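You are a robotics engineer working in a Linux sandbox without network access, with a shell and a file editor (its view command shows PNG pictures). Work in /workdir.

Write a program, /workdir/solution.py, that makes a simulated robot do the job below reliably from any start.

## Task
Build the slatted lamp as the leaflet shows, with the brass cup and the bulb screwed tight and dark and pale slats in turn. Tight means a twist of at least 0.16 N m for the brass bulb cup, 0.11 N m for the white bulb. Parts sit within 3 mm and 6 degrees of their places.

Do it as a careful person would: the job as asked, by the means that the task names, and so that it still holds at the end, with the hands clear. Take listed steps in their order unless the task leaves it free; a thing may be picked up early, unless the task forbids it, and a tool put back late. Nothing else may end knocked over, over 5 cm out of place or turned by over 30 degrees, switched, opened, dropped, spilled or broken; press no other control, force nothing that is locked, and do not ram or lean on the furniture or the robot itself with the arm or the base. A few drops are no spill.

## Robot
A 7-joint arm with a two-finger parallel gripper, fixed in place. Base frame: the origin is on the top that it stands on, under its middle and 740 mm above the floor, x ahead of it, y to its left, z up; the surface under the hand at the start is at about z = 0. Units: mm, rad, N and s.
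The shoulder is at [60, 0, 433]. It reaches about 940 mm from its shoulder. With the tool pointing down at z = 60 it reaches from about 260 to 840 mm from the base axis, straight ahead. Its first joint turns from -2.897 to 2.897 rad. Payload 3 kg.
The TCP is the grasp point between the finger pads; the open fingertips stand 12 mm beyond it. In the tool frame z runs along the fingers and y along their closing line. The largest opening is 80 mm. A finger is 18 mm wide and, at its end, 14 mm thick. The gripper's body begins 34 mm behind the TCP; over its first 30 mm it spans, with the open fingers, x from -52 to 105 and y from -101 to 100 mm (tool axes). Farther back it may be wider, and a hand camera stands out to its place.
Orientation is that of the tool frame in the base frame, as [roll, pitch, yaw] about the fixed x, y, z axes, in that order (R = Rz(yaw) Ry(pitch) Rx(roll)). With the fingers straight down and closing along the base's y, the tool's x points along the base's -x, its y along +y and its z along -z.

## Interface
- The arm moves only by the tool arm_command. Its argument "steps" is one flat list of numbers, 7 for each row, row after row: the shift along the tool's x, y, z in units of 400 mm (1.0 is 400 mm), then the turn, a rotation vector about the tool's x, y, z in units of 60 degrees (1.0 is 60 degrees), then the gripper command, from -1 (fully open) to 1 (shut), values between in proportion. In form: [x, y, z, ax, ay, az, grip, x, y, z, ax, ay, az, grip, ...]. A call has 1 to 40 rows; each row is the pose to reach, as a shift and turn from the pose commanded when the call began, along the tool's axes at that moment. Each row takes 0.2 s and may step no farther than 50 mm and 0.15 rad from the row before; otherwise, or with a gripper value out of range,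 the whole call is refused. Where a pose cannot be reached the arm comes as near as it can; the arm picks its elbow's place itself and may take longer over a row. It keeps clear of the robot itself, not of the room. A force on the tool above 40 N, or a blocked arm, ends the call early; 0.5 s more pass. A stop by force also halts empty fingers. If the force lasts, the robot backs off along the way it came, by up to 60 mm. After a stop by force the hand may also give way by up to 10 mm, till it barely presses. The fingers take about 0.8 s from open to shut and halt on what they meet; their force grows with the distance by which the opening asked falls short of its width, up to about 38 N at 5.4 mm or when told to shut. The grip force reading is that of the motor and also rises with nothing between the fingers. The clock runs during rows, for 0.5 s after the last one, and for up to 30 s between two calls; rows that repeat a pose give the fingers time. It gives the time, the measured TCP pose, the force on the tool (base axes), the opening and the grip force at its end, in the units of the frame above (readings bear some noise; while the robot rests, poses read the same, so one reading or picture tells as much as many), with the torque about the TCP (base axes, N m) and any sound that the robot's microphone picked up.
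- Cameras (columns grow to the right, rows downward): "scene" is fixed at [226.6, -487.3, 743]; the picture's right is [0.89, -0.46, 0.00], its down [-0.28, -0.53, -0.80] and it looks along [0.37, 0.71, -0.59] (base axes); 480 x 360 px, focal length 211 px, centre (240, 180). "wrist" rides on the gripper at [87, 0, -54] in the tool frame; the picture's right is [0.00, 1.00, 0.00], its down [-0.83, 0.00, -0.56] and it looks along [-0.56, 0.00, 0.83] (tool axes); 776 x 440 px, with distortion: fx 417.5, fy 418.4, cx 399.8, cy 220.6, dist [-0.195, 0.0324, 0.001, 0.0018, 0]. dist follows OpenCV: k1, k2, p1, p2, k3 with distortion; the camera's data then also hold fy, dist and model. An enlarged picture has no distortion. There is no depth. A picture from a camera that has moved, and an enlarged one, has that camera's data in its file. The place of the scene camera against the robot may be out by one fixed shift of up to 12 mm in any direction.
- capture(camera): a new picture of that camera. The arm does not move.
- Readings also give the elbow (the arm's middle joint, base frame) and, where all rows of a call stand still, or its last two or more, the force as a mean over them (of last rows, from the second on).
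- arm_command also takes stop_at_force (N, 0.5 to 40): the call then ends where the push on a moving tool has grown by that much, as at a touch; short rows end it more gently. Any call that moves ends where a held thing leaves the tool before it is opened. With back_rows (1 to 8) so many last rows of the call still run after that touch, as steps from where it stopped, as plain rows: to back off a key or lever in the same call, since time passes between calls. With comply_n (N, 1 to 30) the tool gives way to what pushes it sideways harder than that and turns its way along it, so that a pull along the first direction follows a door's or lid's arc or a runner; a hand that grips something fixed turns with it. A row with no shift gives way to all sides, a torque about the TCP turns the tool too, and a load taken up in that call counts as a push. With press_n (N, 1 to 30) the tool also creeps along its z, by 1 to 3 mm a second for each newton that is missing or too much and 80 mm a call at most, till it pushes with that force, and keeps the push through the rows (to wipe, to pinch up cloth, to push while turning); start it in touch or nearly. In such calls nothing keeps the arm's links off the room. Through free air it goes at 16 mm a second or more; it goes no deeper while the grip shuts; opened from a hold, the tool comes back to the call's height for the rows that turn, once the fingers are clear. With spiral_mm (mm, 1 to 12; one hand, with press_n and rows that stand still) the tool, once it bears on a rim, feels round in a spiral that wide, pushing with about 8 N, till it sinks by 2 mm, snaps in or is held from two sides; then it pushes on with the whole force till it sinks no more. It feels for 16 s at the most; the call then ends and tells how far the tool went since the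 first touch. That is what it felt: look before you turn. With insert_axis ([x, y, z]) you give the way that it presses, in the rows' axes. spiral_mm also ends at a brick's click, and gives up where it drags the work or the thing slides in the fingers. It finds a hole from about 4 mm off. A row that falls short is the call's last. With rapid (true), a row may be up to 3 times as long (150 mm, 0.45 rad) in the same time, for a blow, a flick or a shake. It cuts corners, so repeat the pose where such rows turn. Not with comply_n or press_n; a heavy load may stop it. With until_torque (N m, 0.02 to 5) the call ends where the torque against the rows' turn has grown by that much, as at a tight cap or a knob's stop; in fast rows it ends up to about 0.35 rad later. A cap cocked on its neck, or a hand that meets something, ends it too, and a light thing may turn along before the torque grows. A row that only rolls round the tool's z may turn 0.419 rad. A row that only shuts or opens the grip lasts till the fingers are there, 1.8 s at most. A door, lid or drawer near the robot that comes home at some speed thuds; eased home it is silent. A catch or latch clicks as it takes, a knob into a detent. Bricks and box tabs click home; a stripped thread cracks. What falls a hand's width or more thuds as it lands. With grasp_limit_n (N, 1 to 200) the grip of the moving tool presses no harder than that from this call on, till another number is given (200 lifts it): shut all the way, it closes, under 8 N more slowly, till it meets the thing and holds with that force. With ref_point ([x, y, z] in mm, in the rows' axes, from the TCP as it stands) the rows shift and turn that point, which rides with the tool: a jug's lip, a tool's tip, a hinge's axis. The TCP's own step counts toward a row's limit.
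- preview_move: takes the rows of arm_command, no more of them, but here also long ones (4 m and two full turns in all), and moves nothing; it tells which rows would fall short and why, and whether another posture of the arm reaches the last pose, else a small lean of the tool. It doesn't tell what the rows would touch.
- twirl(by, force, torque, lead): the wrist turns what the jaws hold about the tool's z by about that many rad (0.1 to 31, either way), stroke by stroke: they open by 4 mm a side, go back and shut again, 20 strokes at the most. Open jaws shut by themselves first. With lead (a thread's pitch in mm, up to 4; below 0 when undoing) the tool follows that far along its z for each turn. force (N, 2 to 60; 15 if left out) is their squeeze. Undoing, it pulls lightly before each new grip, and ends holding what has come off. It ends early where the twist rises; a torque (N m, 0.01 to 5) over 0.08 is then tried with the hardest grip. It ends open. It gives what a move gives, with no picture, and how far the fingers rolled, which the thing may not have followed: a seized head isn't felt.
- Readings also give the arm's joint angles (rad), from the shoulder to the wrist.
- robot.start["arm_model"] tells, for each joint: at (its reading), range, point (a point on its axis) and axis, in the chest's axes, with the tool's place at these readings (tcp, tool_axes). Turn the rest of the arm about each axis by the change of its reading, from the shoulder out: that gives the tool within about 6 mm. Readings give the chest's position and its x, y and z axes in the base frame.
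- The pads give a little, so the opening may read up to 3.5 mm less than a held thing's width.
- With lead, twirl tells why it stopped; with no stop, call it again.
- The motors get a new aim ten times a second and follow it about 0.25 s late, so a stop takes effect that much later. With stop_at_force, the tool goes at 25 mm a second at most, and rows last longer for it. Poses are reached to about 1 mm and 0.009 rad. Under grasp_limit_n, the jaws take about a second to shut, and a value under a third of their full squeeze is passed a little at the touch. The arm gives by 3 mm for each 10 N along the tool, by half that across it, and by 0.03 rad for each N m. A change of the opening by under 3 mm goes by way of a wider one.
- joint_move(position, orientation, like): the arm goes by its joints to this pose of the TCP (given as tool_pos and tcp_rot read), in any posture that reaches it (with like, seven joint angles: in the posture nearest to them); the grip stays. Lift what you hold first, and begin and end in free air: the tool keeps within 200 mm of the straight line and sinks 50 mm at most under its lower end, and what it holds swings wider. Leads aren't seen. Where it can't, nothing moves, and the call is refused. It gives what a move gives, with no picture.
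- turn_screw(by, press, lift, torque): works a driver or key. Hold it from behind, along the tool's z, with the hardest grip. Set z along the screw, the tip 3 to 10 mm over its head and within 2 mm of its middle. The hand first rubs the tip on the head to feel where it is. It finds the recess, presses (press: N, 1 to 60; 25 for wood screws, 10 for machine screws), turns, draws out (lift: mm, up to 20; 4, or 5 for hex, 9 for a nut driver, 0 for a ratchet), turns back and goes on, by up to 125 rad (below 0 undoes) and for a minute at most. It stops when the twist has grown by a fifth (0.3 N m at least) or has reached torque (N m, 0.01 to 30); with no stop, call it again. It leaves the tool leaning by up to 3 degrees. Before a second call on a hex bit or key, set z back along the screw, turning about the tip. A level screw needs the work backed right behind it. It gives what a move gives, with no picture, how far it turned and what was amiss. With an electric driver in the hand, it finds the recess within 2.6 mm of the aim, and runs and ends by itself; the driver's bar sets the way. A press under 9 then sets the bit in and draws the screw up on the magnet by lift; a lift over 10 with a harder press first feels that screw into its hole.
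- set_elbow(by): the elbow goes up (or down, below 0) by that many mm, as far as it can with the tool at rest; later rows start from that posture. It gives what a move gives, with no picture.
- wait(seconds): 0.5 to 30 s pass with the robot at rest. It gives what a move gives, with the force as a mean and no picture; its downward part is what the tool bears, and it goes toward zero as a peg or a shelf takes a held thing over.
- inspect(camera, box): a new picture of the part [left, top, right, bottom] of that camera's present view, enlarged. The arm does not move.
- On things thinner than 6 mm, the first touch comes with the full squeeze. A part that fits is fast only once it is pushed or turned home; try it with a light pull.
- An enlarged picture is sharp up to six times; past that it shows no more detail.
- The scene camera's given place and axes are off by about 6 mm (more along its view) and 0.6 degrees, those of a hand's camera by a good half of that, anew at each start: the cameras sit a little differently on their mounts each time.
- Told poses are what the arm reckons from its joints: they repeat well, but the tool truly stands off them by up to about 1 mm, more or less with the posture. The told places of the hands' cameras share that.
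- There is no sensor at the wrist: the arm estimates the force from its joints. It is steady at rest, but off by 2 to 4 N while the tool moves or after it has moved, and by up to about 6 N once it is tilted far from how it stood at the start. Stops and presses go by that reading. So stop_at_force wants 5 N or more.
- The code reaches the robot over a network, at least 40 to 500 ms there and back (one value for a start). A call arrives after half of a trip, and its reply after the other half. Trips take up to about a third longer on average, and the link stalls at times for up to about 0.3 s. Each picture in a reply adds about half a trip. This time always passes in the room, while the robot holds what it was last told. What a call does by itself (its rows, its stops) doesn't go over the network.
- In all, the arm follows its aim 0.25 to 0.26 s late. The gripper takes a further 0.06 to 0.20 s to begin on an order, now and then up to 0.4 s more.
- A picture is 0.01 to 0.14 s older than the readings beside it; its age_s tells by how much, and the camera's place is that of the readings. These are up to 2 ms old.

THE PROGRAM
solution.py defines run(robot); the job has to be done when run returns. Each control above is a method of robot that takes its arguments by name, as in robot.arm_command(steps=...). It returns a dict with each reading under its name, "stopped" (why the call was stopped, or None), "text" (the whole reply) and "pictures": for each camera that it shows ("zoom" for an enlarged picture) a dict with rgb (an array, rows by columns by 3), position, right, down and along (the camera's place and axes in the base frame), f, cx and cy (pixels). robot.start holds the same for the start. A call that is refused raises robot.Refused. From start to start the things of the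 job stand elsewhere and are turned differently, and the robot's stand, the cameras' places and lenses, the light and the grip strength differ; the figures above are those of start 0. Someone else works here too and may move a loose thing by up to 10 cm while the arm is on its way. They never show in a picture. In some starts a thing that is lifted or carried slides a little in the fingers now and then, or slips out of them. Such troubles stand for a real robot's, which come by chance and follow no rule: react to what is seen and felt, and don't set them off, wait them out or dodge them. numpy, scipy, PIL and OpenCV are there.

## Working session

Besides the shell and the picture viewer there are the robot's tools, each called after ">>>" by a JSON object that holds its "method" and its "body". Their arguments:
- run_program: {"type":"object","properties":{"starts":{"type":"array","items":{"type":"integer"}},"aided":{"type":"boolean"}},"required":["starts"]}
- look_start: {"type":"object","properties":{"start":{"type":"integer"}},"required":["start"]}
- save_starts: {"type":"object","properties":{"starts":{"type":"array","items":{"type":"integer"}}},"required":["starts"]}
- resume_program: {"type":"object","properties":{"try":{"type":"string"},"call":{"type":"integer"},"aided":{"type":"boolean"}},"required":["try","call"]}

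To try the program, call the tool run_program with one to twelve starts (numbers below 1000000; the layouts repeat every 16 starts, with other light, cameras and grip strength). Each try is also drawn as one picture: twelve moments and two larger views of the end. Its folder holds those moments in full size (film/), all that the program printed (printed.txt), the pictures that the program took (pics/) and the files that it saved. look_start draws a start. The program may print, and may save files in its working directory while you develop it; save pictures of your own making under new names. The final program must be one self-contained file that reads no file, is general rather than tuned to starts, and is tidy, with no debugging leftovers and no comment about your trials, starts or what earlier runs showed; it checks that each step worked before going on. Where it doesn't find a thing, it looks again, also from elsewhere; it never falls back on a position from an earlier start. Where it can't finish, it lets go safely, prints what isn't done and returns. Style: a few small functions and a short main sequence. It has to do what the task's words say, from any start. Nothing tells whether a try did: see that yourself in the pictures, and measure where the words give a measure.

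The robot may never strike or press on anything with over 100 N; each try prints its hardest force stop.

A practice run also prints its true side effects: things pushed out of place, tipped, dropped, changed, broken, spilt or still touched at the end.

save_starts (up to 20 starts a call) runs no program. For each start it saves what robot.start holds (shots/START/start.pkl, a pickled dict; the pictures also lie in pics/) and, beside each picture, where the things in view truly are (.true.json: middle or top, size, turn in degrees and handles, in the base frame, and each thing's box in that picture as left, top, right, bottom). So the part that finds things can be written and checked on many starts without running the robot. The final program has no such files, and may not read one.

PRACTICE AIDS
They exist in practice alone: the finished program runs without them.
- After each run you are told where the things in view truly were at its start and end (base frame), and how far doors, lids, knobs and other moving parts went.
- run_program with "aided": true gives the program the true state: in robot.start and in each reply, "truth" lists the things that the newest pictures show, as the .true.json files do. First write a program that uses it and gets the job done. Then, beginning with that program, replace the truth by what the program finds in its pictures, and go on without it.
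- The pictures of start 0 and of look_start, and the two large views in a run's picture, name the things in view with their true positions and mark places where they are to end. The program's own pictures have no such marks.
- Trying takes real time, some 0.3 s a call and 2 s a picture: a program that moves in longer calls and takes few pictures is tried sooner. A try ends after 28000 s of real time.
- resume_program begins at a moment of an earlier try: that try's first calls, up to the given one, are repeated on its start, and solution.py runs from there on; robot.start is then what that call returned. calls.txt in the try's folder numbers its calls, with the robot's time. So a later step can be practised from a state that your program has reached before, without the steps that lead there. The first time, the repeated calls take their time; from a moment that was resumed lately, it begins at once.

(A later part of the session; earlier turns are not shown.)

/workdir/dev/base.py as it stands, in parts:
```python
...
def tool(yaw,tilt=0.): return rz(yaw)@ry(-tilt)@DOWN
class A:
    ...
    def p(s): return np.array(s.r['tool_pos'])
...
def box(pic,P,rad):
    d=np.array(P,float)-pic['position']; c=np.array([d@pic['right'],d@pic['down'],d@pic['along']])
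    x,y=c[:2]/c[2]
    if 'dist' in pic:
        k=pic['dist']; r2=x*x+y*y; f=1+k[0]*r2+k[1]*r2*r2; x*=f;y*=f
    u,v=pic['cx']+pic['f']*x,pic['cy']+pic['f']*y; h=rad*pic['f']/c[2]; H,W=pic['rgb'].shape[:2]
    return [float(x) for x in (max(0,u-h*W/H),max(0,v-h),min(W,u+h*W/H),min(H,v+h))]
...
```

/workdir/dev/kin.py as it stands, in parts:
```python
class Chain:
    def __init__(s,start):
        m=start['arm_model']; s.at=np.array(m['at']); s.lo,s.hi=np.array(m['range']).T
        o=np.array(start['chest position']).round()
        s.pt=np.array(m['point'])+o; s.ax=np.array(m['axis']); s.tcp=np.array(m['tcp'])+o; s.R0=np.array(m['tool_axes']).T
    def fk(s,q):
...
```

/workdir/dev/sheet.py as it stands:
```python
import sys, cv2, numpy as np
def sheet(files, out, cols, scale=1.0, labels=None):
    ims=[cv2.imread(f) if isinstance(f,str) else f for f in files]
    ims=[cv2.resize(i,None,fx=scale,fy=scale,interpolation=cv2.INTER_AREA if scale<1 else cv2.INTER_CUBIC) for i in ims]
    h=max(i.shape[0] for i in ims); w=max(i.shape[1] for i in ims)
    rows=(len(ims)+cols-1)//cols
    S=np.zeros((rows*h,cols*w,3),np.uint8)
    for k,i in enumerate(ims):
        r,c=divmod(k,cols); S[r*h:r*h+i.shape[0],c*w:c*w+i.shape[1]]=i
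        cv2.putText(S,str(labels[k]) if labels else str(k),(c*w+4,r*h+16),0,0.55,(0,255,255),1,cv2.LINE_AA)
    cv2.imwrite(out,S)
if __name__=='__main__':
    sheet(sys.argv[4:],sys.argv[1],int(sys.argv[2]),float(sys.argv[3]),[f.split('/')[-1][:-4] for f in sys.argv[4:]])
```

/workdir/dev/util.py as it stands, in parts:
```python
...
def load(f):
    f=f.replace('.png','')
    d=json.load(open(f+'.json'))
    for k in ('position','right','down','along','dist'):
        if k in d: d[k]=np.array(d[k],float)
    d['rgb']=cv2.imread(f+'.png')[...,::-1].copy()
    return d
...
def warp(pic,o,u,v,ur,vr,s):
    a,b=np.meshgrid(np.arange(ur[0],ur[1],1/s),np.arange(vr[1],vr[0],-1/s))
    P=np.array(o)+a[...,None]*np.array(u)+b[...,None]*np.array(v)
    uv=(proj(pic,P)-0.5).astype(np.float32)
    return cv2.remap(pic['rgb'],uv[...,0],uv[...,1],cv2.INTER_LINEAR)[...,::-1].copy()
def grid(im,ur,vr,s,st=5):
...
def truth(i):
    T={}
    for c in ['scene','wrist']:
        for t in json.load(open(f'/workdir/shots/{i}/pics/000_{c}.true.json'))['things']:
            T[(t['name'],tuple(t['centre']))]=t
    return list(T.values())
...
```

```bash
mkdir -p /workdir/src && cd /workdir/src && cat > a_model.py <<'EOF'
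"""Builds the slatted lamp: beads and hub on the rod, cup and bulb screwed tight, slats in turn.

Lengths are in mm, angles in rad, poses are 4 x 4 matrices in the base frame.
"""
import cv2
import numpy as np
from numpy.linalg import inv, norm
from scipy.spatial.transform import Rotation

# ---------------------------------------------------------------- geometry

UP = np.array([0., 0, 1])
DOWN = np.diag([-1., 1, -1, 1])


def shift(x=0, y=0, z=0):
    """Translations; the arguments may be arrays."""
    offset = np.stack(np.broadcast_arrays(x, y, z), -1)
    pose = np.tile(np.eye(4), offset.shape[:-1] + (1, 1))
    pose[..., :3, 3] = offset
    return pose


def turn(x=0, y=0, z=0):
    """Rotations by a rotation vector; the arguments may be arrays."""
    vector = np.stack(np.broadcast_arrays(x, y, z), -1).astype(float)
    pose = np.tile(np.eye(4), vector.shape[:-1] + (1, 1))
    pose[..., :3, :3] = Rotation.from_rotvec(vector.reshape(-1, 3)).as_matrix().reshape(vector.shape + (3,))
    return pose


def rotvec(pose):
    return Rotation.from_matrix(pose[..., :3, :3]).as_rotvec()


def apply(pose, points):
    return points @ np.swapaxes(pose[..., :3, :3], -1, -2) + pose[..., None, :3, 3]


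def tilt(tool):
    """The angle between the fingers and straight down."""
    return np.arccos(np.clip(-tool[..., 2, 2], -1, 1))


# ---------------------------------------------------------------- the parts and the bench

# Turned parts as convex pieces, each a list of (height, radius).
PROFILES = {
    'foot': [[(0, 66), (3, 70), (19, 70), (28, 62)], [(28, 36), (30, 36), (34, 33)], [(34, 5), (188, 5)]],
    'cone': [[(0, 26.5), (1.5, 28), (9, 28), (26, 16.5), (27, 15)]],
    'ball': [[(0, 12), (6, 20), (15.5, 24.5), (24.5, 24.5), (34, 20), (40, 12)]],
    'disc': [[(0, 22), (3, 25), (13, 25), (16, 22)]],
    'spool': [[(0, 18), (2, 20), (10, 20), (16, 13)], [(16, 13), (22, 20), (30, 20), (32, 18)]],
    'hub': [[(0, 60), (12, 60)], [(12, 16), (24, 16)]],
    'cup': [[(0, 15), (47, 15)]],
    'bulb': [[(0, 4), (5, 6.5), (23.5, 6.9)], [(24, 10.5), (37, 13)],
             [(37, 13), (45, 19), (57.5, 22.3), (68, 19.5), (76, 11), (80, 0)]],
}
SLAT = [[(0, 10, 3), (12, 10, 3)], [(12, 15, 4), (60, 15, 4), (107, 15, 4), (115, 8, 4)]]  # height, half sizes
# Where each part is held: height over its lower end, and width there.
HOLDS = {'foot': (168, 10), 'cone': (12, 56), 'ball': (20, 49), 'disc': (12, 50), 'spool': (18, 40),
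         'hub': (24, 32), 'cup': (34, 30), 'bulb': (60, 44), 'slat': (103, 8)}
# The height of each part's lower end in the finished lamp, in the leaflet's order.
SEATS = {'cone': 34, 'ball': 61, 'disc': 101, 'spool': 117, 'hub': 149, 'cup': 173, 'bulb': 197, 'slat': 149}
HUB_SLOTS = turn(z=np.arange(8) * np.pi / 4) @ shift(48) @ turn(z=np.pi / 2)
RACK_SLOTS = shift(np.tile([-90, -30, 30, 90], 2), np.repeat([-35, 35], 4), 5)


def ring(z, radius, count=48):
    angle = np.arange(count) * 2 * np.pi / count
    return np.column_stack([radius * np.cos(angle), radius * np.sin(angle), np.full(count, z)])


def oblong(z, x, y):
    return np.array([(x, y, z), (-x, y, z), (-x, -y, z), (x, -y, z)], float)


class Part:
    """A part of the lamp, with its pose as last seen."""

    def __init__(self, kind, name=None):
        self.kind, self.name = kind, name or kind
        self.pose, self.mounted = None, False
        self.hold, self.width = HOLDS[kind]
        section, profile = (oblong, SLAT) if kind == 'slat' else (ring, PROFILES[kind])
        self.pieces = [np.vstack([section(*level) for level in piece]) for piece in profile]
        self.points = np.vstack(self.pieces)
        self.height = self.points[:, 2].max()

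    def solids(self):
        boxes = [(piece.min(0), piece.max(0)) for piece in self.pieces]
        if self.kind == 'slat':
            return [(self.pose, low, high, 0) for low, high in boxes]
        return [(self.pose, low * UP, high * UP, high[0]) for low, high in boxes]


# A solid is (frame, low corner, high corner, radius by which it is widened in the frame's x and y).
ROBOT_SOLIDS = [
    (shift(), (-205, -130, 60), (140, 210, 100), 0),      # the stand's plate
    (shift(-175, 172), (0, 0, 0), (0, 0, 1500), 35),      # its post
    (shift(), (0, 0, 100), (60, 0, 230), 80),             # the arm's foot
    (shift(60), (0, 0, 100), (0, 0, 480), 70),            # its first link
]


def bench_solids(rack):
    """What is fixed on the bench, which the slat rack's pose gives."""
    return [
        (rack, (-130, -60, 0), (130, 60, 16), 0),                                       # the rack
        (rack @ shift(-430, 42), (-27, -27, 0), (27, 27, 22), 0),                       # a block
        (rack @ shift(0, 100) @ turn(x=-0.5), (-865, 0, 0), (-410, 150, 325), 0),       # the leaflet's stand
        (rack, (-1500, 335, 0), (1500, 1000, 800), 0),                                  # the wall
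    ]


def distance(points, solids):
    """From each point to the nearest solid; zero inside."""
    nearest = np.full(points.shape[:-1], 1e3)
    for frame, low, high, radius in solids:
        local = (points - frame[:3, 3]) @ frame[:3, :3]
        out = np.maximum(np.maximum(low - local, local - high), 0)
        side = np.maximum(np.hypot(out[..., 0], out[..., 1]) - radius, 0)
        nearest = np.minimum(nearest, np.hypot(side, out[..., 2]))
    return nearest


# ---------------------------------------------------------------- the arm and the hand

def spheres(low, high, radius):
    """Rows of (x, y, z, radius) that fill a box."""
    axes = [np.linspace(a + radius, b - radius, int(np.ceil((b - a - 2 * radius) / (1.3 * radius))) + 1)
            for a, b in zip(low, high)]
    return np.stack(np.meshgrid(*axes, [radius]), -1).reshape(-1, 4)


HAND = np.vstack([
    spheres((-31, -101, -100), (31, 101, -34), 16),       # body
    spheres((-52, -22, -85), (-32, 22, -35), 10),         # connector
    spheres((68, -18, -76), (105, 18, -34), 10),          # camera
    spheres((31, -10, -125), (85, 10, -62), 10),          # its stalk
    spheres((-48, -88, -150), (48, 48, -95), 24),         # flange
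    spheres((-50, -50, -295), (50, 50, -140), 45),        # last link
])


def fingers(opening):
    finger = np.vstack([spheres((-9, 0, -12), (9, 14, 12), 4), spheres((-11, 0, -36), (11, 26, -10), 7)])
    finger[:, 1] += opening / 2
    return np.vstack([finger, finger * [1, -1, 1, 1]])


def to_polar(tool):
    """A tool pose as azimuth, reach, height, lean (two angles) and roll, all as seen from the shoulder."""
    x, y, z = tool[:3, 3] - [60, 0, 0]
    azimuth = np.arctan2(y, x)
    frame = turn(z=-azimuth) @ tool @ DOWN
    lean = np.cross(UP, frame[:3, 2]) / np.sinc(tilt(tool) / np.pi)
    roll = rotvec(turn(*-lean) @ frame)[2]
    return np.array([azimuth, np.hypot(x, y), z, lean[0], lean[1], (roll + 2.35) % (2 * np.pi) - 2.35])


def from_polar(azimuth, reach, z, side=0, inward=0, roll=0):
    return shift(60) @ turn(z=azimuth) @ shift(reach, 0, z) @ turn(side, inward) @ turn(z=roll) @ DOWN


def route(waypoints, step=42):
    """Poses at most one row apart that swing round the shoulder through the waypoints."""
    polar = [to_polar(pose) for pose in waypoints]
    poses = []
    for a, b in zip(polar, polar[1:]):
        fine = from_polar(*np.linspace(a, b, 21).T)
        moves = inv(fine[:-1]) @ fine[1:]
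        rows = 20 * max(norm(moves[:, :3, 3], axis=1).max() / step, norm(rotvec(moves), axis=1).max() / (step / 330))
        poses += list(from_polar(*np.linspace(a, b, int(rows) + 2)[1:].T))
    return np.array(poses)


class Chain:
    """The arm's kinematics, from the model that the robot gives."""

    def __init__(self, start):
        model, chest = start['arm_model'], np.array(start['chest position'])
        self.rest, self.axes = np.array(model['at']), np.array(model['axis'])
        self.low, self.high = np.array(model['range']).T
        self.points = model['point'] + chest
        self.tool = shift(*model['tcp'] + chest)
        self.tool[:3, :3] = np.transpose(model['tool_axes'])

    def forward(self, angles):
        frame, points, axes = np.tile(np.eye(4), (len(angles), 1, 1)), [], []
        for point, axis, change in zip(self.points, self.axes, (angles - self.rest).T):
            points.append(frame[:, :3, :3] @ point + frame[:, :3, 3])
            axes.append(frame[:, :3, :3] @ axis)
            frame = frame @ shift(*point) @ turn(*np.outer(axis, change)) @ shift(*-point)
        return frame @ self.tool, np.stack(points, 1), np.stack(axes, 1)

    def solve(self, tools):
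        """Joint angles with the elbow up, the joints' places, and whether each pose is reached."""
        angles = np.array([(p[0], .3, 0, 2.1, 0, .7, -p[5]) for p in map(to_polar, tools)])
        low, high = self.low + [.1, .1, .1, .42, .1, .1, .1], self.high - .06
        for step in range(40):
            angles = np.clip(angles, low, high)
            now, points, axes = self.forward(angles)
            error = np.hstack([(tools - now)[:, :3, 3] / 300, rotvec(tools @ inv(now))])[..., None]
            jacobian = np.dstack([np.cross(axes, now[:, None, :3, 3] - points) / 300, axes]).transpose(0, 2, 1)
            inverse = jacobian.transpose(0, 2, 1) @ inv(jacobian @ jacobian.transpose(0, 2, 1) + 1e-3 * np.eye(6))
            upright = (angles * [0, 0, -.2, 0, 0, 0, 0])[..., None] * (step < 30)
            change = (inverse @ (error - jacobian @ upright) + upright)[..., 0]
            angles = angles + change / np.maximum(1, np.abs(change).max(1, keepdims=True) / .4)
        return angles, points, norm(error[..., 0], axis=1) < .003

EOF
cat > /workdir/dev/t.py <<'EOF'
import sys,time; sys.path.insert(0,'/workdir/src')
from util import *
from a_model import *
print(len(HAND),len(fingers(40)))
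s=pickle.load(open('/workdir/shots/0/start.pkl','rb')); ch=Chain(s)
for z in (14,28,108,230,400):
    out=[]
    for t in (0,10,20,30,40,50,60):
        r=np.arange(100,950,4.); T=from_polar(0.3,r,z,0,-np.radians(t)); t0=time.time(); q,P,ok=ch.solve(T)
        out.append((t,int(r[ok].min()),int(r[ok].max())))
    print(z,out,round(time.time()-t0,2))
for i in range(16):
    print(i,[(t['name'].split()[-1],round(np.hypot(t['centre'][0]-60,t['centre'][1]))) for t in truth(i) if not 280<np.hypot(t['centre'][0]-60,t['centre'][1])<750])
EOF
cd /workdir && python3 dev/t.py
```

```text
185 126Traceback (most recent call last):
  File "/workdir/dev/t.py", line 10, in <module>
    out.append((t,int(r[ok].min()),int(r[ok].max())))
                      ~~~~~~~~~^^
    return umr_minimum(a, axis, None, out, keepdims, initial, where)
ValueError: zero-size array to reduction operation minimum which has no identity
```

```bash
cd /workdir && sed -i 's/out.append((t,int(r\[ok\].min()),int(r\[ok\].max())))/out.append((t,int(r[ok].min()),int(r[ok].max())) if ok.any() else t)/' dev/t.py && python3 dev/t.py
```

```text
185 126
14 [(0, 268, 772), (10, 372, 800), (20, 484, 824), (30, 592, 840), (40, 692, 840), (50, 768, 832), 60] 0.16
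28 [(0, 260, 776), (10, 364, 808), (20, 476, 828), (30, 588, 844), (40, 688, 848), (50, 768, 840), (60, 812, 820)] 0.15
108 [(0, 288, 796), (10, 312, 828), (20, 420, 852), (30, 548, 872), (40, 664, 884), (50, 760, 884), (60, 828, 876)] 0.15
230 [(0, 320, 804), (10, 356, 840), (20, 384, 868), (30, 404, 892), (40, 568, 912), (50, 708, 920), (60, 812, 920)] 0.16
400 [(0, 244, 784), (10, 296, 824), (20, 348, 860), (30, 388, 888), (40, 424, 916), (50, 448, 932), (60, 680, 940)] 0.16
0 [('cone', 820), ('hub', 824), ('slat', 249)]
1 [('spool', 810), ('hub', 790), ('slat', 239), ('slat', 195), ('slat', 251)]
2 [('slat', 264)]
3 [('disc', 222), ('hub', 750), ('slat', 271), ('slat', 218), ('slat', 238), ('slat', 213)]
4 [('ball', 232), ('slat', 794), ('slat', 777), ('slat', 827)]
5 [('hub', 843)]
6 [('hub', 782), ('slat', 249), ('bulb', 767)]
7 []
8 [('spool', 759), ('hub', 792), ('slat', 273), ('slat', 238), ('cup', 800)]
9 [('spool', 118), ('slat', 759)]
10 [('hub', 824), ('slat', 202), ('slat', 247), ('slat', 166), ('slat', 257), ('slat', 229)]
11 [('cup', 803)]
12 [('hub', 193), ('slat', 792), ('slat', 763), ('slat', 849), ('slat', 817), ('slat', 873)]
13 [('slat', 267), ('slat', 256)]
14 [('hub', 768), ('slat', 264), ('cup', 252)]
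15 [('disc', 831), ('hub', 809), ('slat', 264)]
```

```bash
cd /workdir && cp src/a_model.py solution.py && cat >> solution.py <<'EOF'
np.set_printoptions(precision=2,suppress=True,linewidth=200)
def run(robot):
    S={'r':robot.start}
    def tool():
        T=shift(*S['r']['tool_pos']); T[:3,:3]=Rotation.from_euler('xyz',S['r']['tcp_rot']).as_matrix(); return T
    def go(*W):
        P=route([tool(),*W]); t=S['r']['clock']
        for k in range(0,len(P),20):
            rel=inv(tool())@P[k:k+20]
            S['r']=r=robot.arm_command(steps=np.column_stack([rel[:,:3,3]/400,rotvec(rel)/(np.pi/3),-np.ones(len(rel))]).ravel().tolist())
            if r['stopped']: print(r['stopped'])
        e=inv(tool())@W[-1]
        print(W[-1][:3,3],len(P),round(r['clock']-t,1),'err',round(norm(e[:3,3]),1),round(norm(rotvec(e)),3),np.array(r['joint angles']),np.round(r['elbow']),[l for l in r['text'].split('\n') if 'reach' in l or 'short' in l])
    home=from_polar(0.7,380,420)
    go(from_polar(1.5,400,420),home); 
    S['r']=robot.set_elbow(by=100); print(S['r']['joint angles'])
    for x,y,yaw in [(205,200,np.pi/2),(205,140,np.pi/2),(205,80,np.pi/2),(205,80,-np.pi/2)]:
        G=shift(x,y)@turn(z=yaw)@DOWN
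        go(shift(z=300)@G); go(shift(z=230)@G); go(shift(z=150)@G); robot.capture(camera='scene'); go(shift(z=300)@G); go(home)
        S['r']=robot.set_elbow(by=200); print(' elbow',S['r']['joint angles'])
EOF
```

```text
(no output)
```

>>> {"method": "run_program", "body": {"starts": [10], "aided": true}}

```text
start 10: the program ran to its end; ended at 50 s after 30 calls; force stops 0; side effects: none; picture: runs/016_start10/film.png
truly, at the start (base frame, mm): weighted lamp foot middle [45.0, 369.0, 94.0], turned 129.0 degrees; walnut cone middle [117.0, 696.0, 14.0], turned 125.0 degrees; maple ball middle [325.0, 422.0, 20.0], turned -148.0 degrees; red disc middle [223.0, 405.0, 8.0], turned 174.0 degrees; cherry spool middle [187.0, 475.0, 16.0], turned 50.0 degrees; slotted hub middle [156.0, 818.0, 12.0], turned -172.0 degrees; walnut slat middle [205.0, 260.0, 62.0], turned -90.0 degrees; maple slat middle [205.0, 140.0, 62.0], turned -90.0 degrees; walnut slat middle [275.0, 200.0, 62.0], turned -90.0 degrees; maple slat middle [205.0, 200.0, 62.0], turned -90.0 degrees; walnut slat middle [205.0, 80.0, 62.0], turned -90.0 degrees; maple slat middle [275.0, 260.0, 62.0], turned -90.0 degrees; walnut slat middle [275.0, 140.0, 62.0], turned -90.0 degrees; maple slat middle [275.0, 80.0, 62.0], turned -90.0 degrees; brass bulb cup middle [400.0, 412.0, 24.0], turned -99.0 degrees; white bulb middle [69.0, 550.0, 40.0], turned -116.0 degrees
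truly, at the end (base frame, mm): weighted lamp foot middle [45.0, 369.0, 94.0], turned 129.0 degrees; walnut cone middle [117.0, 696.0, 14.0], turned 125.0 degrees; maple ball middle [325.0, 422.0, 20.0], turned -148.0 degrees; red disc middle [223.0, 405.0, 8.0], turned 174.0 degrees; cherry spool middle [187.0, 475.0, 16.0], turned 50.0 degrees; slotted hub middle [156.0, 818.0, 12.0], turned -172.0 degrees; walnut slat middle [205.0, 260.0, 62.0], turned -90.0 degrees; maple slat middle [205.0, 140.0, 62.0], turned -90.0 degrees; walnut slat middle [275.0, 200.0, 62.0], turned -90.0 degrees; maple slat middle [205.0, 200.0, 62.0], turned -90.0 degrees; walnut slat middle [205.0, 80.0, 62.0], turned -90.0 degrees; maple slat middle [275.0, 260.0, 62.0], turned -90.0 degrees; walnut slat middle [275.0, 140.0, 62.0], turned -90.0 degrees; maple slat middle [275.0, 80.0, 62.0], turned -90.0 degrees; brass bulb cup middle [400.0, 412.0, 24.0], turned -99.0 degrees; white bulb middle [69.0, 550.0, 40.0], turned -116.0 degrees
nd 0.087 rad)']
[350.64 244.8  420.  ] 6 2.0 err 1.5 0.006 [ 1.99 -1.15 -1.03  2.52 -0.91  1.51  0.76] [ 235. -219.  601.] []
 elbow [0.977, -0.525, -0.258, 2.604, -0.15, 1.052, 0.124]
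[205.  80. 300.] 7 2.5 err 71.7 0.246 [ 1.53 -1.72 -1.05  3.03 -1.07  1.77  0.11] [ 119. -321.  427.] ['out of reach, approached as far as the arm can: row 6 (row 6: joint 2, 4 at its end (1 is at the shoulder); short by 37.0 mm and 0.122 rad)']
[205.  80. 230.] 3 1.0 err 121.3 0.246 [ 1.53 -1.72 -1.06  3.04 -1.07  1.77  0.11] [ 118. -321.  428.] ['out of reach, approached as far as the arm can: row 1 (row 1: joint 2, 4 at its end (1 is at the shoulder); short by 39.0 mm and 0.07 rad)']
[205.  80. 150.] 5 0.9 err 192.8 0.237 [ 1.53 -1.72 -1.07  3.03 -1.09  1.78  0.1 ] [ 121. -321.  424.] ['out of reach, approached as far as the arm can: row 1 (row 1: joint 2, 4 at its end (1 is at the shoulder); short by 37.0 mm and 0.052 rad)']
[205.  80. 300.] 2 1.3 err 70.1 0.237 [ 1.53 -1.72 -1.07  3.03 -1.08  1.78  0.1 ] [ 120. -321.  424.] ['out of reach, approached as far as the arm can: row 1 (row 1: joint 2, 4 at its end (1 is at the shoulder); short by 35.0 mm and 0.122 rad)']
[350.64 244.8  420.  ] 5 1.7 err 1.1 0.007 [ 1.96 -1.11 -1.02  2.53 -0.88  1.48  0.74] [ 225. -217.  613.] []
 elbow [0.932, -0.518, -0.218, 2.606, -0.129, 1.047, 0.103]
[205.  80. 300.] 18 4.1 err 84.8 0.759 [ 1.34 -1.36 -0.88  3.04 -0.87  1.42  2.07] [  54. -304.  552.] ['out of reach, approached as far as the arm can: row 13 (row 13: joint 4, 7 at its end (1 is at the shoulder); short by 16.0 mm and 0.122 rad)']
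[205.  80. 230.] 6 0.9 err 133.7 0.752 [ 1.34 -1.35 -0.89  3.03 -0.86  1.42  2.07] [  55. -303.  554.] ['out of reach, approached as far as the arm can: row 1 (row 1: joint 4, 7 at its end (1 is at the shoulder); short by 22.0 mm and 0.122 rad)']
[205.  80. 150.] 6 1.1 err 203.8 0.752 [ 1.34 -1.35 -0.89  3.03 -0.87  1.42  2.07] [  54. -303.  554.] ['out of reach, approached as far as the arm can: row 1 (row 1: joint 4, 7 at its end (1 is at the shoulder); short by 34.0 mm and 0.122 rad)']
[205.  80. 300.] 6 1.3 err 84.4 0.743 [ 1.33 -1.33 -0.88  3.03 -0.86  1.41  2.07] [  51. -302.  558.] ['out of reach, approached as far as the arm can: row 1 (row 1: joint 4, 7 at its end (1 is at the shoulder); short by 14.0 mm and 0.122 rad)']
[350.64 244.8  420.  ] 13 3.3 err 0.9 0.007 [ 2.03 -1.21 -1.05  2.51 -0.95  1.57  0.8 ] [ 250. -220.  582.] []
 elbow [0.993, -0.522, -0.276, 2.599, -0.157, 1.061, 0.133]
```

```bash
cd /workdir && cut -c1-230 runs/016_start10/printed.txt | head -16; ls runs/016_start10/pics; python3 dev/sheet.py dev/s.png 2 1.3 runs/016_start10/pics/0[0-9][1-9]_scene.png
```

```text
[350.64 244.8  420.  ] 20 4.9 err 0.3 0.004 [ 0.66 -0.5   0.04  2.6   0.02  1.05 -0.02] [ -5. -47. 750.] []
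[0.661, -0.504, 0.037, 2.602, 0.019, 1.047, -0.016]
[205. 200. 300.] 7 2.9 err 22.1 0.106 [ 0.23 -1.05  0.87  3.03  0.83  1.12 -1.14] [-195.    4.  637.] ["out of reach, approached as far as the arm can: row 7 (row 7: the arm would meet the robot's body; short by 23.0 mm and 0.105 
[205. 200. 230.] 3 1.0 err 85.6 0.106 [ 0.23 -1.05  0.87  3.03  0.82  1.11 -1.14] [-195.    4.  637.] ["out of reach, approached as far as the arm can: row 1 (row 1: the arm would meet the robot's body; short by 28.0 mm and 0.035 
[205. 200. 150.] 4 0.9 err 164.7 0.106 [ 0.23 -1.05  0.87  3.03  0.82  1.11 -1.14] [-195.    4.  637.] ["out of reach, approached as far as the arm can: row 1 (row 1: the arm would meet the robot's body; short by 41.0 mm and 0.035
[205. 200. 300.] 1 1.3 err 22.4 0.106 [ 0.23 -1.05  0.87  3.03  0.82  1.11 -1.14] [-195.    4.  637.] ["out of reach, approached as far as the arm can: row 1 (row 1: the arm would meet the robot's body; short by 22.0 mm and 0.105 
[350.64 244.8  420.  ] 7 2.2 err 0.3 0.003 [-0.23 -0.76  0.83  2.57  0.58  1.21 -0.48] [-100.   99.  700.] []
 elbow [0.408, -0.527, 0.276, 2.604, 0.157, 1.052, -0.133]
[205. 140. 300.] 7 3.9 err 43.4 0.178 [ 1.69 -1.61 -1.09  3.03 -1.09  1.65  0.2 ] [ 169. -307.  461.] ["out of reach, approached as far as the arm can: row 6 (row 6: the arm would meet the robot's body; short by 13.0 mm and 0.052 
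[205. 140. 230.] 3 1.0 err 101.1 0.18 [ 1.69 -1.6  -1.09  3.03 -1.09  1.65  0.2 ] [ 170. -306.  461.] ['out of reach, approached as far as the arm can: row 1 (row 1: joint 4 at its end (1 is at the shoulder); short by 34.0 mm and 
[205. 140. 150.] 5 0.9 err 178.1 0.18 [ 1.69 -1.6  -1.09  3.03 -1.09  1.65  0.2 ] [ 170. -306.  461.] ["out of reach, approached as far as the arm can: row 1 (row 1: the arm would meet the robot's body; short by 36.0 mm and 0.035 
[205. 140. 300.] 2 1.3 err 43.5 0.18 [ 1.69 -1.6  -1.09  3.03 -1.09  1.65  0.2 ] [ 170. -306.  461.] ['out of reach, approached as far as the arm can: row 1 (row 1: joint 4 at its end (1 is at the shoulder); short by 22.0 mm and 0
[350.64 244.8  420.  ] 6 2.0 err 1.5 0.006 [ 1.99 -1.15 -1.03  2.52 -0.91  1.51  0.76] [ 235. -219.  601.] []
 elbow [0.977, -0.525, -0.258, 2.604, -0.15, 1.052, 0.124]
[205.  80. 300.] 7 2.5 err 71.7 0.246 [ 1.53 -1.72 -1.05  3.03 -1.07  1.77  0.11] [ 119. -321.  427.] ['out of reach, approached as far as the arm can: row 6 (row 6: joint 2, 4 at its end (1 is at the shoulder); short by 37.0 mm a
[205.  80. 230.] 3 1.0 err 121.3 0.246 [ 1.53 -1.72 -1.06  3.04 -1.07  1.77  0.11] [ 118. -321.  428.] ['out of reach, approached as far as the arm can: row 1 (row 1: joint 2, 4 at its end (1 is at the shoulder); short by 39.0 mm 
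000_scene.json
000_scene.png
000_wrist.json
000_wrist.png
007_scene.json
007_scene.png
015_scene.json
015_scene.png
023_scene.json
023_scene.png
032_scene.json
032_scene.png
```

View /workdir/dev/s.png

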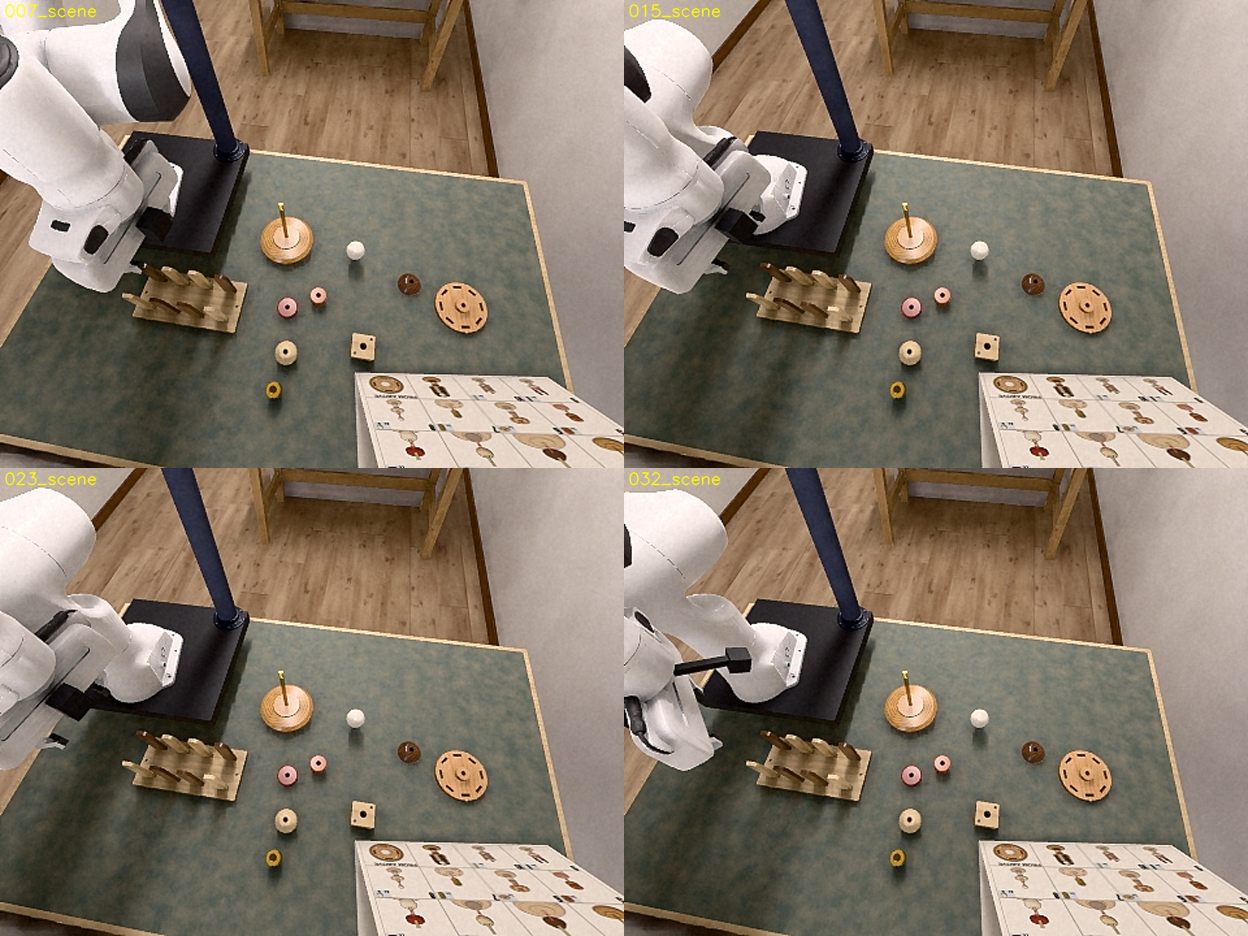

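```bash
cd /workdir && cp src/a_model.py solution.py && cat >> solution.py <<'EOF'
import re,time
np.set_printoptions(precision=2,suppress=True,linewidth=200)
def run(robot):
    S={'r':robot.start}
    def tool():
        T=shift(*S['r']['tool_pos']); T[:3,:3]=Rotation.from_euler('xyz',S['r']['tcp_rot']).as_matrix(); return T
    def rows(P):
        rel=inv(tool())@P
        return np.column_stack([rel[:,:3,3]/400,rotvec(rel)/(np.pi/3),np.full(len(rel),.5)]).ravel().tolist()
    def go(*W):
        P=route([tool(),*W]); t=S['r']['clock']
        for k in range(0,len(P),20):
            S['r']=r=robot.arm_command(steps=rows(P[k:k+20]))
    sl=[t for t in robot.start['truth'] if 'slat' in t['name'].split()]
    sl=list({tuple(t['centre']):t for t in sl}.values())
    c=np.mean([t['centre'] for t in sl],0)
    home=from_polar(np.arctan2(c[1],c[0]-60),380,420)
    go(from_polar(to_polar(tool())[0],400,420),home); S['r']=robot.joint_move(position=list(home[:3,3]),orientation=list(Rotation.from_matrix(home[:3,:3]).as_euler('xyz')),like=list(Chain(robot.start).solve(home[None])[0][0]))
    f=open('long.txt','w')
    for t in sl:
        x,y,_=t['centre']; r=np.hypot(x-60,y); az=np.arctan2(y,x-60)
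        if r>300: continue
        for flip in (0,np.pi):
            G=shift(x,y)@turn(z=np.radians(t['yaw'])+flip)@DOWN; ph=to_polar(G)[5]
            out=[]
            for side in (-.25,0,.25):
                lean=np.clip((350-r)/250,.2,.7)
                L=lambda z:from_polar(az,r,z,side,lean,ph)
                W=[L(300),L(165),shift(z=140)@G,shift(z=110)@G,shift(z=130)@G,L(240),L(330)]
                P=np.concatenate([route([tool(),W[0]],160),W[1:]])
                t0=time.time(); tx=robot.preview_move(steps=rows(P))['text']; f.write(f'{x,y,ph,side,len(P),time.time()-t0} {tx}\n')
                m=re.search(r'row (\d+): ([^;]*);',tx)
                out.append('ok' if not m else f'{int(m[1])-len(P)+6}:{m[2][-12:] if "body" in m[2] else m[2][:10]}')
            print(round(r),round(ph,1),out)
EOF
```

```text
(no output)
```

>>> {"method": "run_program", "body": {"starts": [10,3], "aided": true}}

```text
start 10: the program ran to its end; ended at 18 s after 45 calls; force stops 0; side effects: none; picture: runs/017_start10/film.png
truly, at the start (base frame, mm): weighted lamp foot middle [45.0, 369.0, 94.0], turned 129.0 degrees; walnut cone middle [117.0, 696.0, 14.0], turned 125.0 degrees; maple ball middle [325.0, 422.0, 20.0], turned -148.0 degrees; red disc middle [223.0, 405.0, 8.0], turned 174.0 degrees; cherry spool middle [187.0, 475.0, 16.0], turned 50.0 degrees; slotted hub middle [156.0, 818.0, 12.0], turned -172.0 degrees; walnut slat middle [205.0, 260.0, 62.0], turned -90.0 degrees; maple slat middle [205.0, 140.0, 62.0], turned -90.0 degrees; walnut slat middle [275.0, 200.0, 62.0], turned -90.0 degrees; maple slat middle [205.0, 200.0, 62.0], turned -90.0 degrees; walnut slat middle [205.0, 80.0, 62.0], turned -90.0 degrees; maple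 slat middle [275.0, 260.0, 62.0], turned -90.0 degrees; walnut slat middle [275.0, 140.0, 62.0], turned -90.0 degrees; maple slat middle [275.0, 80.0, 62.0], turned -90.0 degrees; brass bulb cup middle [400.0, 412.0, 24.0], turned -99.0 degrees; white bulb middle [69.0, 550.0, 40.0], turned -116.0 degrees
truly, at the end (base frame, mm): weighted lamp foot middle [45.0, 369.0, 94.0], turned 129.0 degrees; walnut cone middle [117.0, 696.0, 14.0], turned 125.0 degrees; maple ball middle [325.0, 422.0, 20.0], turned -148.0 degrees; red disc middle [223.0, 405.0, 8.0], turned 174.0 degrees; cherry spool middle [187.0, 475.0, 16.0], turned 50.0 degrees; slotted hub middle [156.0, 818.0, 12.0], turned -172.0 degrees; walnut slat middle [205.0, 260.0, 62.0], turned -90.0 degrees; maple slat middle [205.0, 140.0, 62.0], turned -90.0 degrees; walnut slat middle [275.0, 200.0, 62.0], turned -90.0 degrees; maple slat middle [205.0, 200.0, 62.0], turned -90.0 degrees; walnut slat middle [205.0, 80.0, 62.0], turned -90.0 degrees; maple slat middle [275.0, 260.0, 62.0], turned -90.0 degrees; walnut slat middle [275.0, 140.0, 62.0], turned -90.0 degrees; maple slat middle [275.0, 80.0, 62.0], turned -90.0 degrees; brass bulb cup middle [400.0, 412.0, 24.0], turned -99.0 degrees; white bulb middle [69.0, 550.0, 40.0], turned -116.0 degrees
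298 3.7 ["-1:robot's body", "-1:robot's body", "-1:robot's body"]
298 0.5 ['ok', 'ok', 'ok']
202 -2.3 ["2:robot's body", '2:joint 4 at', '2:joint 4 at']
202 0.8 ['2:joint 4 at', '2:joint 4 at', '2:joint 4 at']
294 -2.3 ['ok', 'ok', 'ok']
294 0.8 ['ok', 'ok', 'ok']
247 3.8 ["-1:robot's body", "-1:robot's body", "-1:robot's body"]
247 0.6 ['ok', 'ok', "5:robot's body"]
166 -2.1 ["2:robot's body", "2:robot's body", '2:joint 4 at']
166 1.1 ['2:joint 4 at', '2:joint 4 at', '2:joint 4 at']
257 -2.1 ['ok', 'ok', 'ok']
257 1.0 ['ok', '5:joint 4 at', '5:joint 4 at']
229 -1.9 ["6:robot's body", "6:robot's body", 'ok']
229 1.2 ['2:joint 4 at', '2:joint 4 at', 'ok']

start 3: the program ran to its end; ended at 14 s after 38 calls; force stops 0; side effects: none; picture: runs/017_start3/film.png
truly, at the start (base frame, mm): weighted lamp foot middle [335.0, 246.0, 94.0], turned 155.0 degrees; walnut cone middle [469.0, 113.0, 14.0], turned -154.0 degrees; maple ball middle [460.0, 408.0, 20.0], turned -33.0 degrees; red disc middle [250.0, 115.0, 8.0], turned 111.0 degrees; cherry spool middle [505.0, 307.0, 16.0], turned 26.0 degrees; slotted hub middle [676.0, 428.0, 12.0], turned 93.0 degrees; walnut slat middle [329.0, -32.0, 62.0], turned -135.0 degrees; maple slat middle [244.0, -117.0, 62.0], turned -135.0 degrees; walnut slat middle [336.0, -124.0, 62.0], turned -135.0 degrees; maple slat middle [286.0, -74.0, 62.0], turned -135.0 degrees; walnut slat middle [202.0, -159.0, 62.0], turned -135.0 degrees; maple slat middle [378.0, -81.0, 62.0], turned -135.0 degrees; walnut slat middle [293.0, -166.0, 62.0], turned -135.0 degrees; maple slat middle [251.0, -209.0, 62.0], turned -135.0 degrees; brass bulb cup middle [525.0, 209.0, 24.0], turned 70.0 degrees; white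 bulb middle [395.0, 1.0, 40.0], turned -103.0 degrees
truly, at the end (base frame, mm): weighted lamp foot middle [335.0, 246.0, 94.0], turned 155.0 degrees; walnut cone middle [469.0, 113.0, 14.0], turned -154.0 degrees; maple ball middle [460.0, 408.0, 20.0], turned -33.0 degrees; red disc middle [250.0, 115.0, 8.0], turned 111.0 degrees; cherry spool middle [505.0, 307.0, 16.0], turned 26.0 degrees; slotted hub middle [676.0, 428.0, 12.0], turned 93.0 degrees; walnut slat middle [329.0, -32.0, 62.0], turned -135.0 degrees; maple slat middle [244.0, -117.0, 62.0], turned -135.0 degrees; walnut slat middle [336.0, -124.0, 62.0], turned -135.0 degrees; maple slat middle [286.0, -74.0, 62.0], turned -135.0 degrees; walnut slat middle [202.0, -159.0, 62.0], turned -135.0 degrees; maple slat middle [378.0, -81.0, 62.0], turned -135.0 degrees; walnut slat middle [293.0, -166.0, 62.0], turned -135.0 degrees; maple slat middle [251.0, -209.0, 62.0], turned -135.0 degrees; brass bulb cup middle [525.0, 209.0, 24.0], turned 70.0 degrees; white bulb middle [395.0, 1.0, 40.0], turned -103.0 degrees
271 -2.2 ['ok', 'ok', 'ok']
271 0.9 ['ok', 'ok', 'ok']
218 -1.8 ['5:joint 4 at', '5:joint 4 at', '5:joint 4 at']
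218 1.4 ['5:joint 4 at', '5:joint 4 at', '5:joint 4 at']
238 -2.0 ['ok', 'ok', 'ok']
238 1.1 ['ok', 'ok', 'ok']
213 -1.5 ['2:joint 4 at', '2:joint 4 at', '2:joint 4 at']
213 1.6 ['2:joint 4 at', '2:joint 4 at', '2:joint 4 at']
286 -1.7 ['ok', 'ok', 'ok']
286 1.4 ['ok', 'ok', 'ok']
283 -1.5 ['ok', 'ok', 'ok']
283 1.6 ['ok', 'ok', 'ok']
```

```bash
cd /workdir
cp src/a_model.py solution.py && cat >> solution.py <<'EOF'
import pickle
def run(robot):
    S={'r':robot.start}
    def tool():
        T=shift(*S['r']['tool_pos']); T[:3,:3]=Rotation.from_euler('xyz',S['r']['tcp_rot']).as_matrix(); return T
    def go(*W):
        P=route([tool(),*W])
        for k in range(0,len(P),20):
            rel=inv(tool())@P[k:k+20]
            S['r']=robot.arm_command(steps=np.column_stack([rel[:,:3,3]/400,rotvec(rel)/(np.pi/3),np.full(len(rel),.25)]).ravel().tolist())
    c=robot.start['pictures']['scene']; log=[]
    p=np.array([370,-190,500.]); d=p-c['position']; a=np.arctan2(d[1],d[0])
    for yaw in (a-np.pi/2,a,a+np.pi/2):
        go(shift(*p)@turn(z=yaw)@DOWN)
        e=p+[0,0,70]-c['position']; u=c['cx']+c['f']*(e@c['right'])/(e@c['along']); v=c['cy']+c['f']*(e@c['down'])/(e@c['along'])
        log.append((tool(),robot.inspect(camera='scene',box=[u-70,max(0,v-55),u+70,max(0,v-55)+105])['pictures']['zoom']))
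    pickle.dump(log,open('log.pkl','wb'))
EOF
```

```text
(no output)
```

>>> {"method": "run_program", "body": {"starts": [3], "aided": true}}

```text
start 3: the program ran to its end; ended at 12 s after 6 calls; force stops 0; side effects: none; picture: runs/018_start3/film.png
truly, at the start (base frame, mm): weighted lamp foot middle [335.0, 246.0, 94.0], turned 155.0 degrees; walnut cone middle [469.0, 113.0, 14.0], turned -154.0 degrees; maple ball middle [460.0, 408.0, 20.0], turned -33.0 degrees; red disc middle [250.0, 115.0, 8.0], turned 111.0 degrees; cherry spool middle [505.0, 307.0, 16.0], turned 26.0 degrees; slotted hub middle [676.0, 428.0, 12.0], turned 93.0 degrees; walnut slat middle [329.0, -32.0, 62.0], turned -135.0 degrees; maple slat middle [244.0, -117.0, 62.0], turned -135.0 degrees; walnut slat middle [336.0, -124.0, 62.0], turned -135.0 degrees; maple slat middle [286.0, -74.0, 62.0], turned -135.0 degrees; walnut slat middle [202.0, -159.0, 62.0], turned -135.0 degrees; maple slat middle [378.0, -81.0, 62.0], turned -135.0 degrees; walnut slat middle [293.0, -166.0, 62.0], turned -135.0 degrees; maple slat middle [251.0, -209.0, 62.0], turned -135.0 degrees; brass bulb cup middle [525.0, 209.0, 24.0], turned 70.0 degrees; white bulb middle [395.0, 1.0, 40.0], turned -103.0 degrees
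truly, at the end (base frame, mm): weighted lamp foot middle [335.0, 246.0, 94.0], turned 155.0 degrees; walnut cone middle [469.0, 113.0, 14.0], turned -154.0 degrees; maple ball middle [460.0, 408.0, 20.0], turned -33.0 degrees; red disc middle [250.0, 115.0, 8.0], turned 111.0 degrees; cherry spool middle [505.0, 307.0, 16.0], turned 26.0 degrees; slotted hub middle [676.0, 428.0, 12.0], turned 93.0 degrees; walnut slat middle [329.0, -32.0, 62.0], turned -135.0 degrees; maple slat middle [244.0, -117.0, 62.0], turned -135.0 degrees; walnut slat middle [336.0, -124.0, 62.0], turned -135.0 degrees; maple slat middle [286.0, -74.0, 62.0], turned -135.0 degrees; walnut slat middle [202.0, -159.0, 62.0], turned -135.0 degrees; maple slat middle [378.0, -81.0, 62.0], turned -135.0 degrees; walnut slat middle [293.0, -166.0, 62.0], turned -135.0 degrees; maple slat middle [251.0, -209.0, 62.0], turned -135.0 degrees; brass bulb cup middle [525.0, 209.0, 24.0], turned 70.0 degrees; white bulb middle [395.0, 1.0, 40.0], turned -103.0 degrees
```

```bash
cd /workdir && cat > dev/t.py <<'EOF'
import sys; sys.path.insert(0,'/workdir/src')
from util import *
from sheet import sheet
log=pickle.load(open('runs/018_start3/log.pkl','rb'))
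ims=[]
for k,(T,p) in enumerate(log):
    ax=T[:3,1] if k==1 else T[:3,0]
    im=warp(p,T[:3,3],ax,-T[:3,2],(-130,140),(-30,190),2.5)
    im=(255*(im/255.)**.7).astype(np.uint8)
    ims.append(grid(im,(-130,140),(-30,190),2.5,10))
sheet(ims,'dev/s.png',3,1)
EOF
python3 dev/t.py
```

```text
(no output)
```

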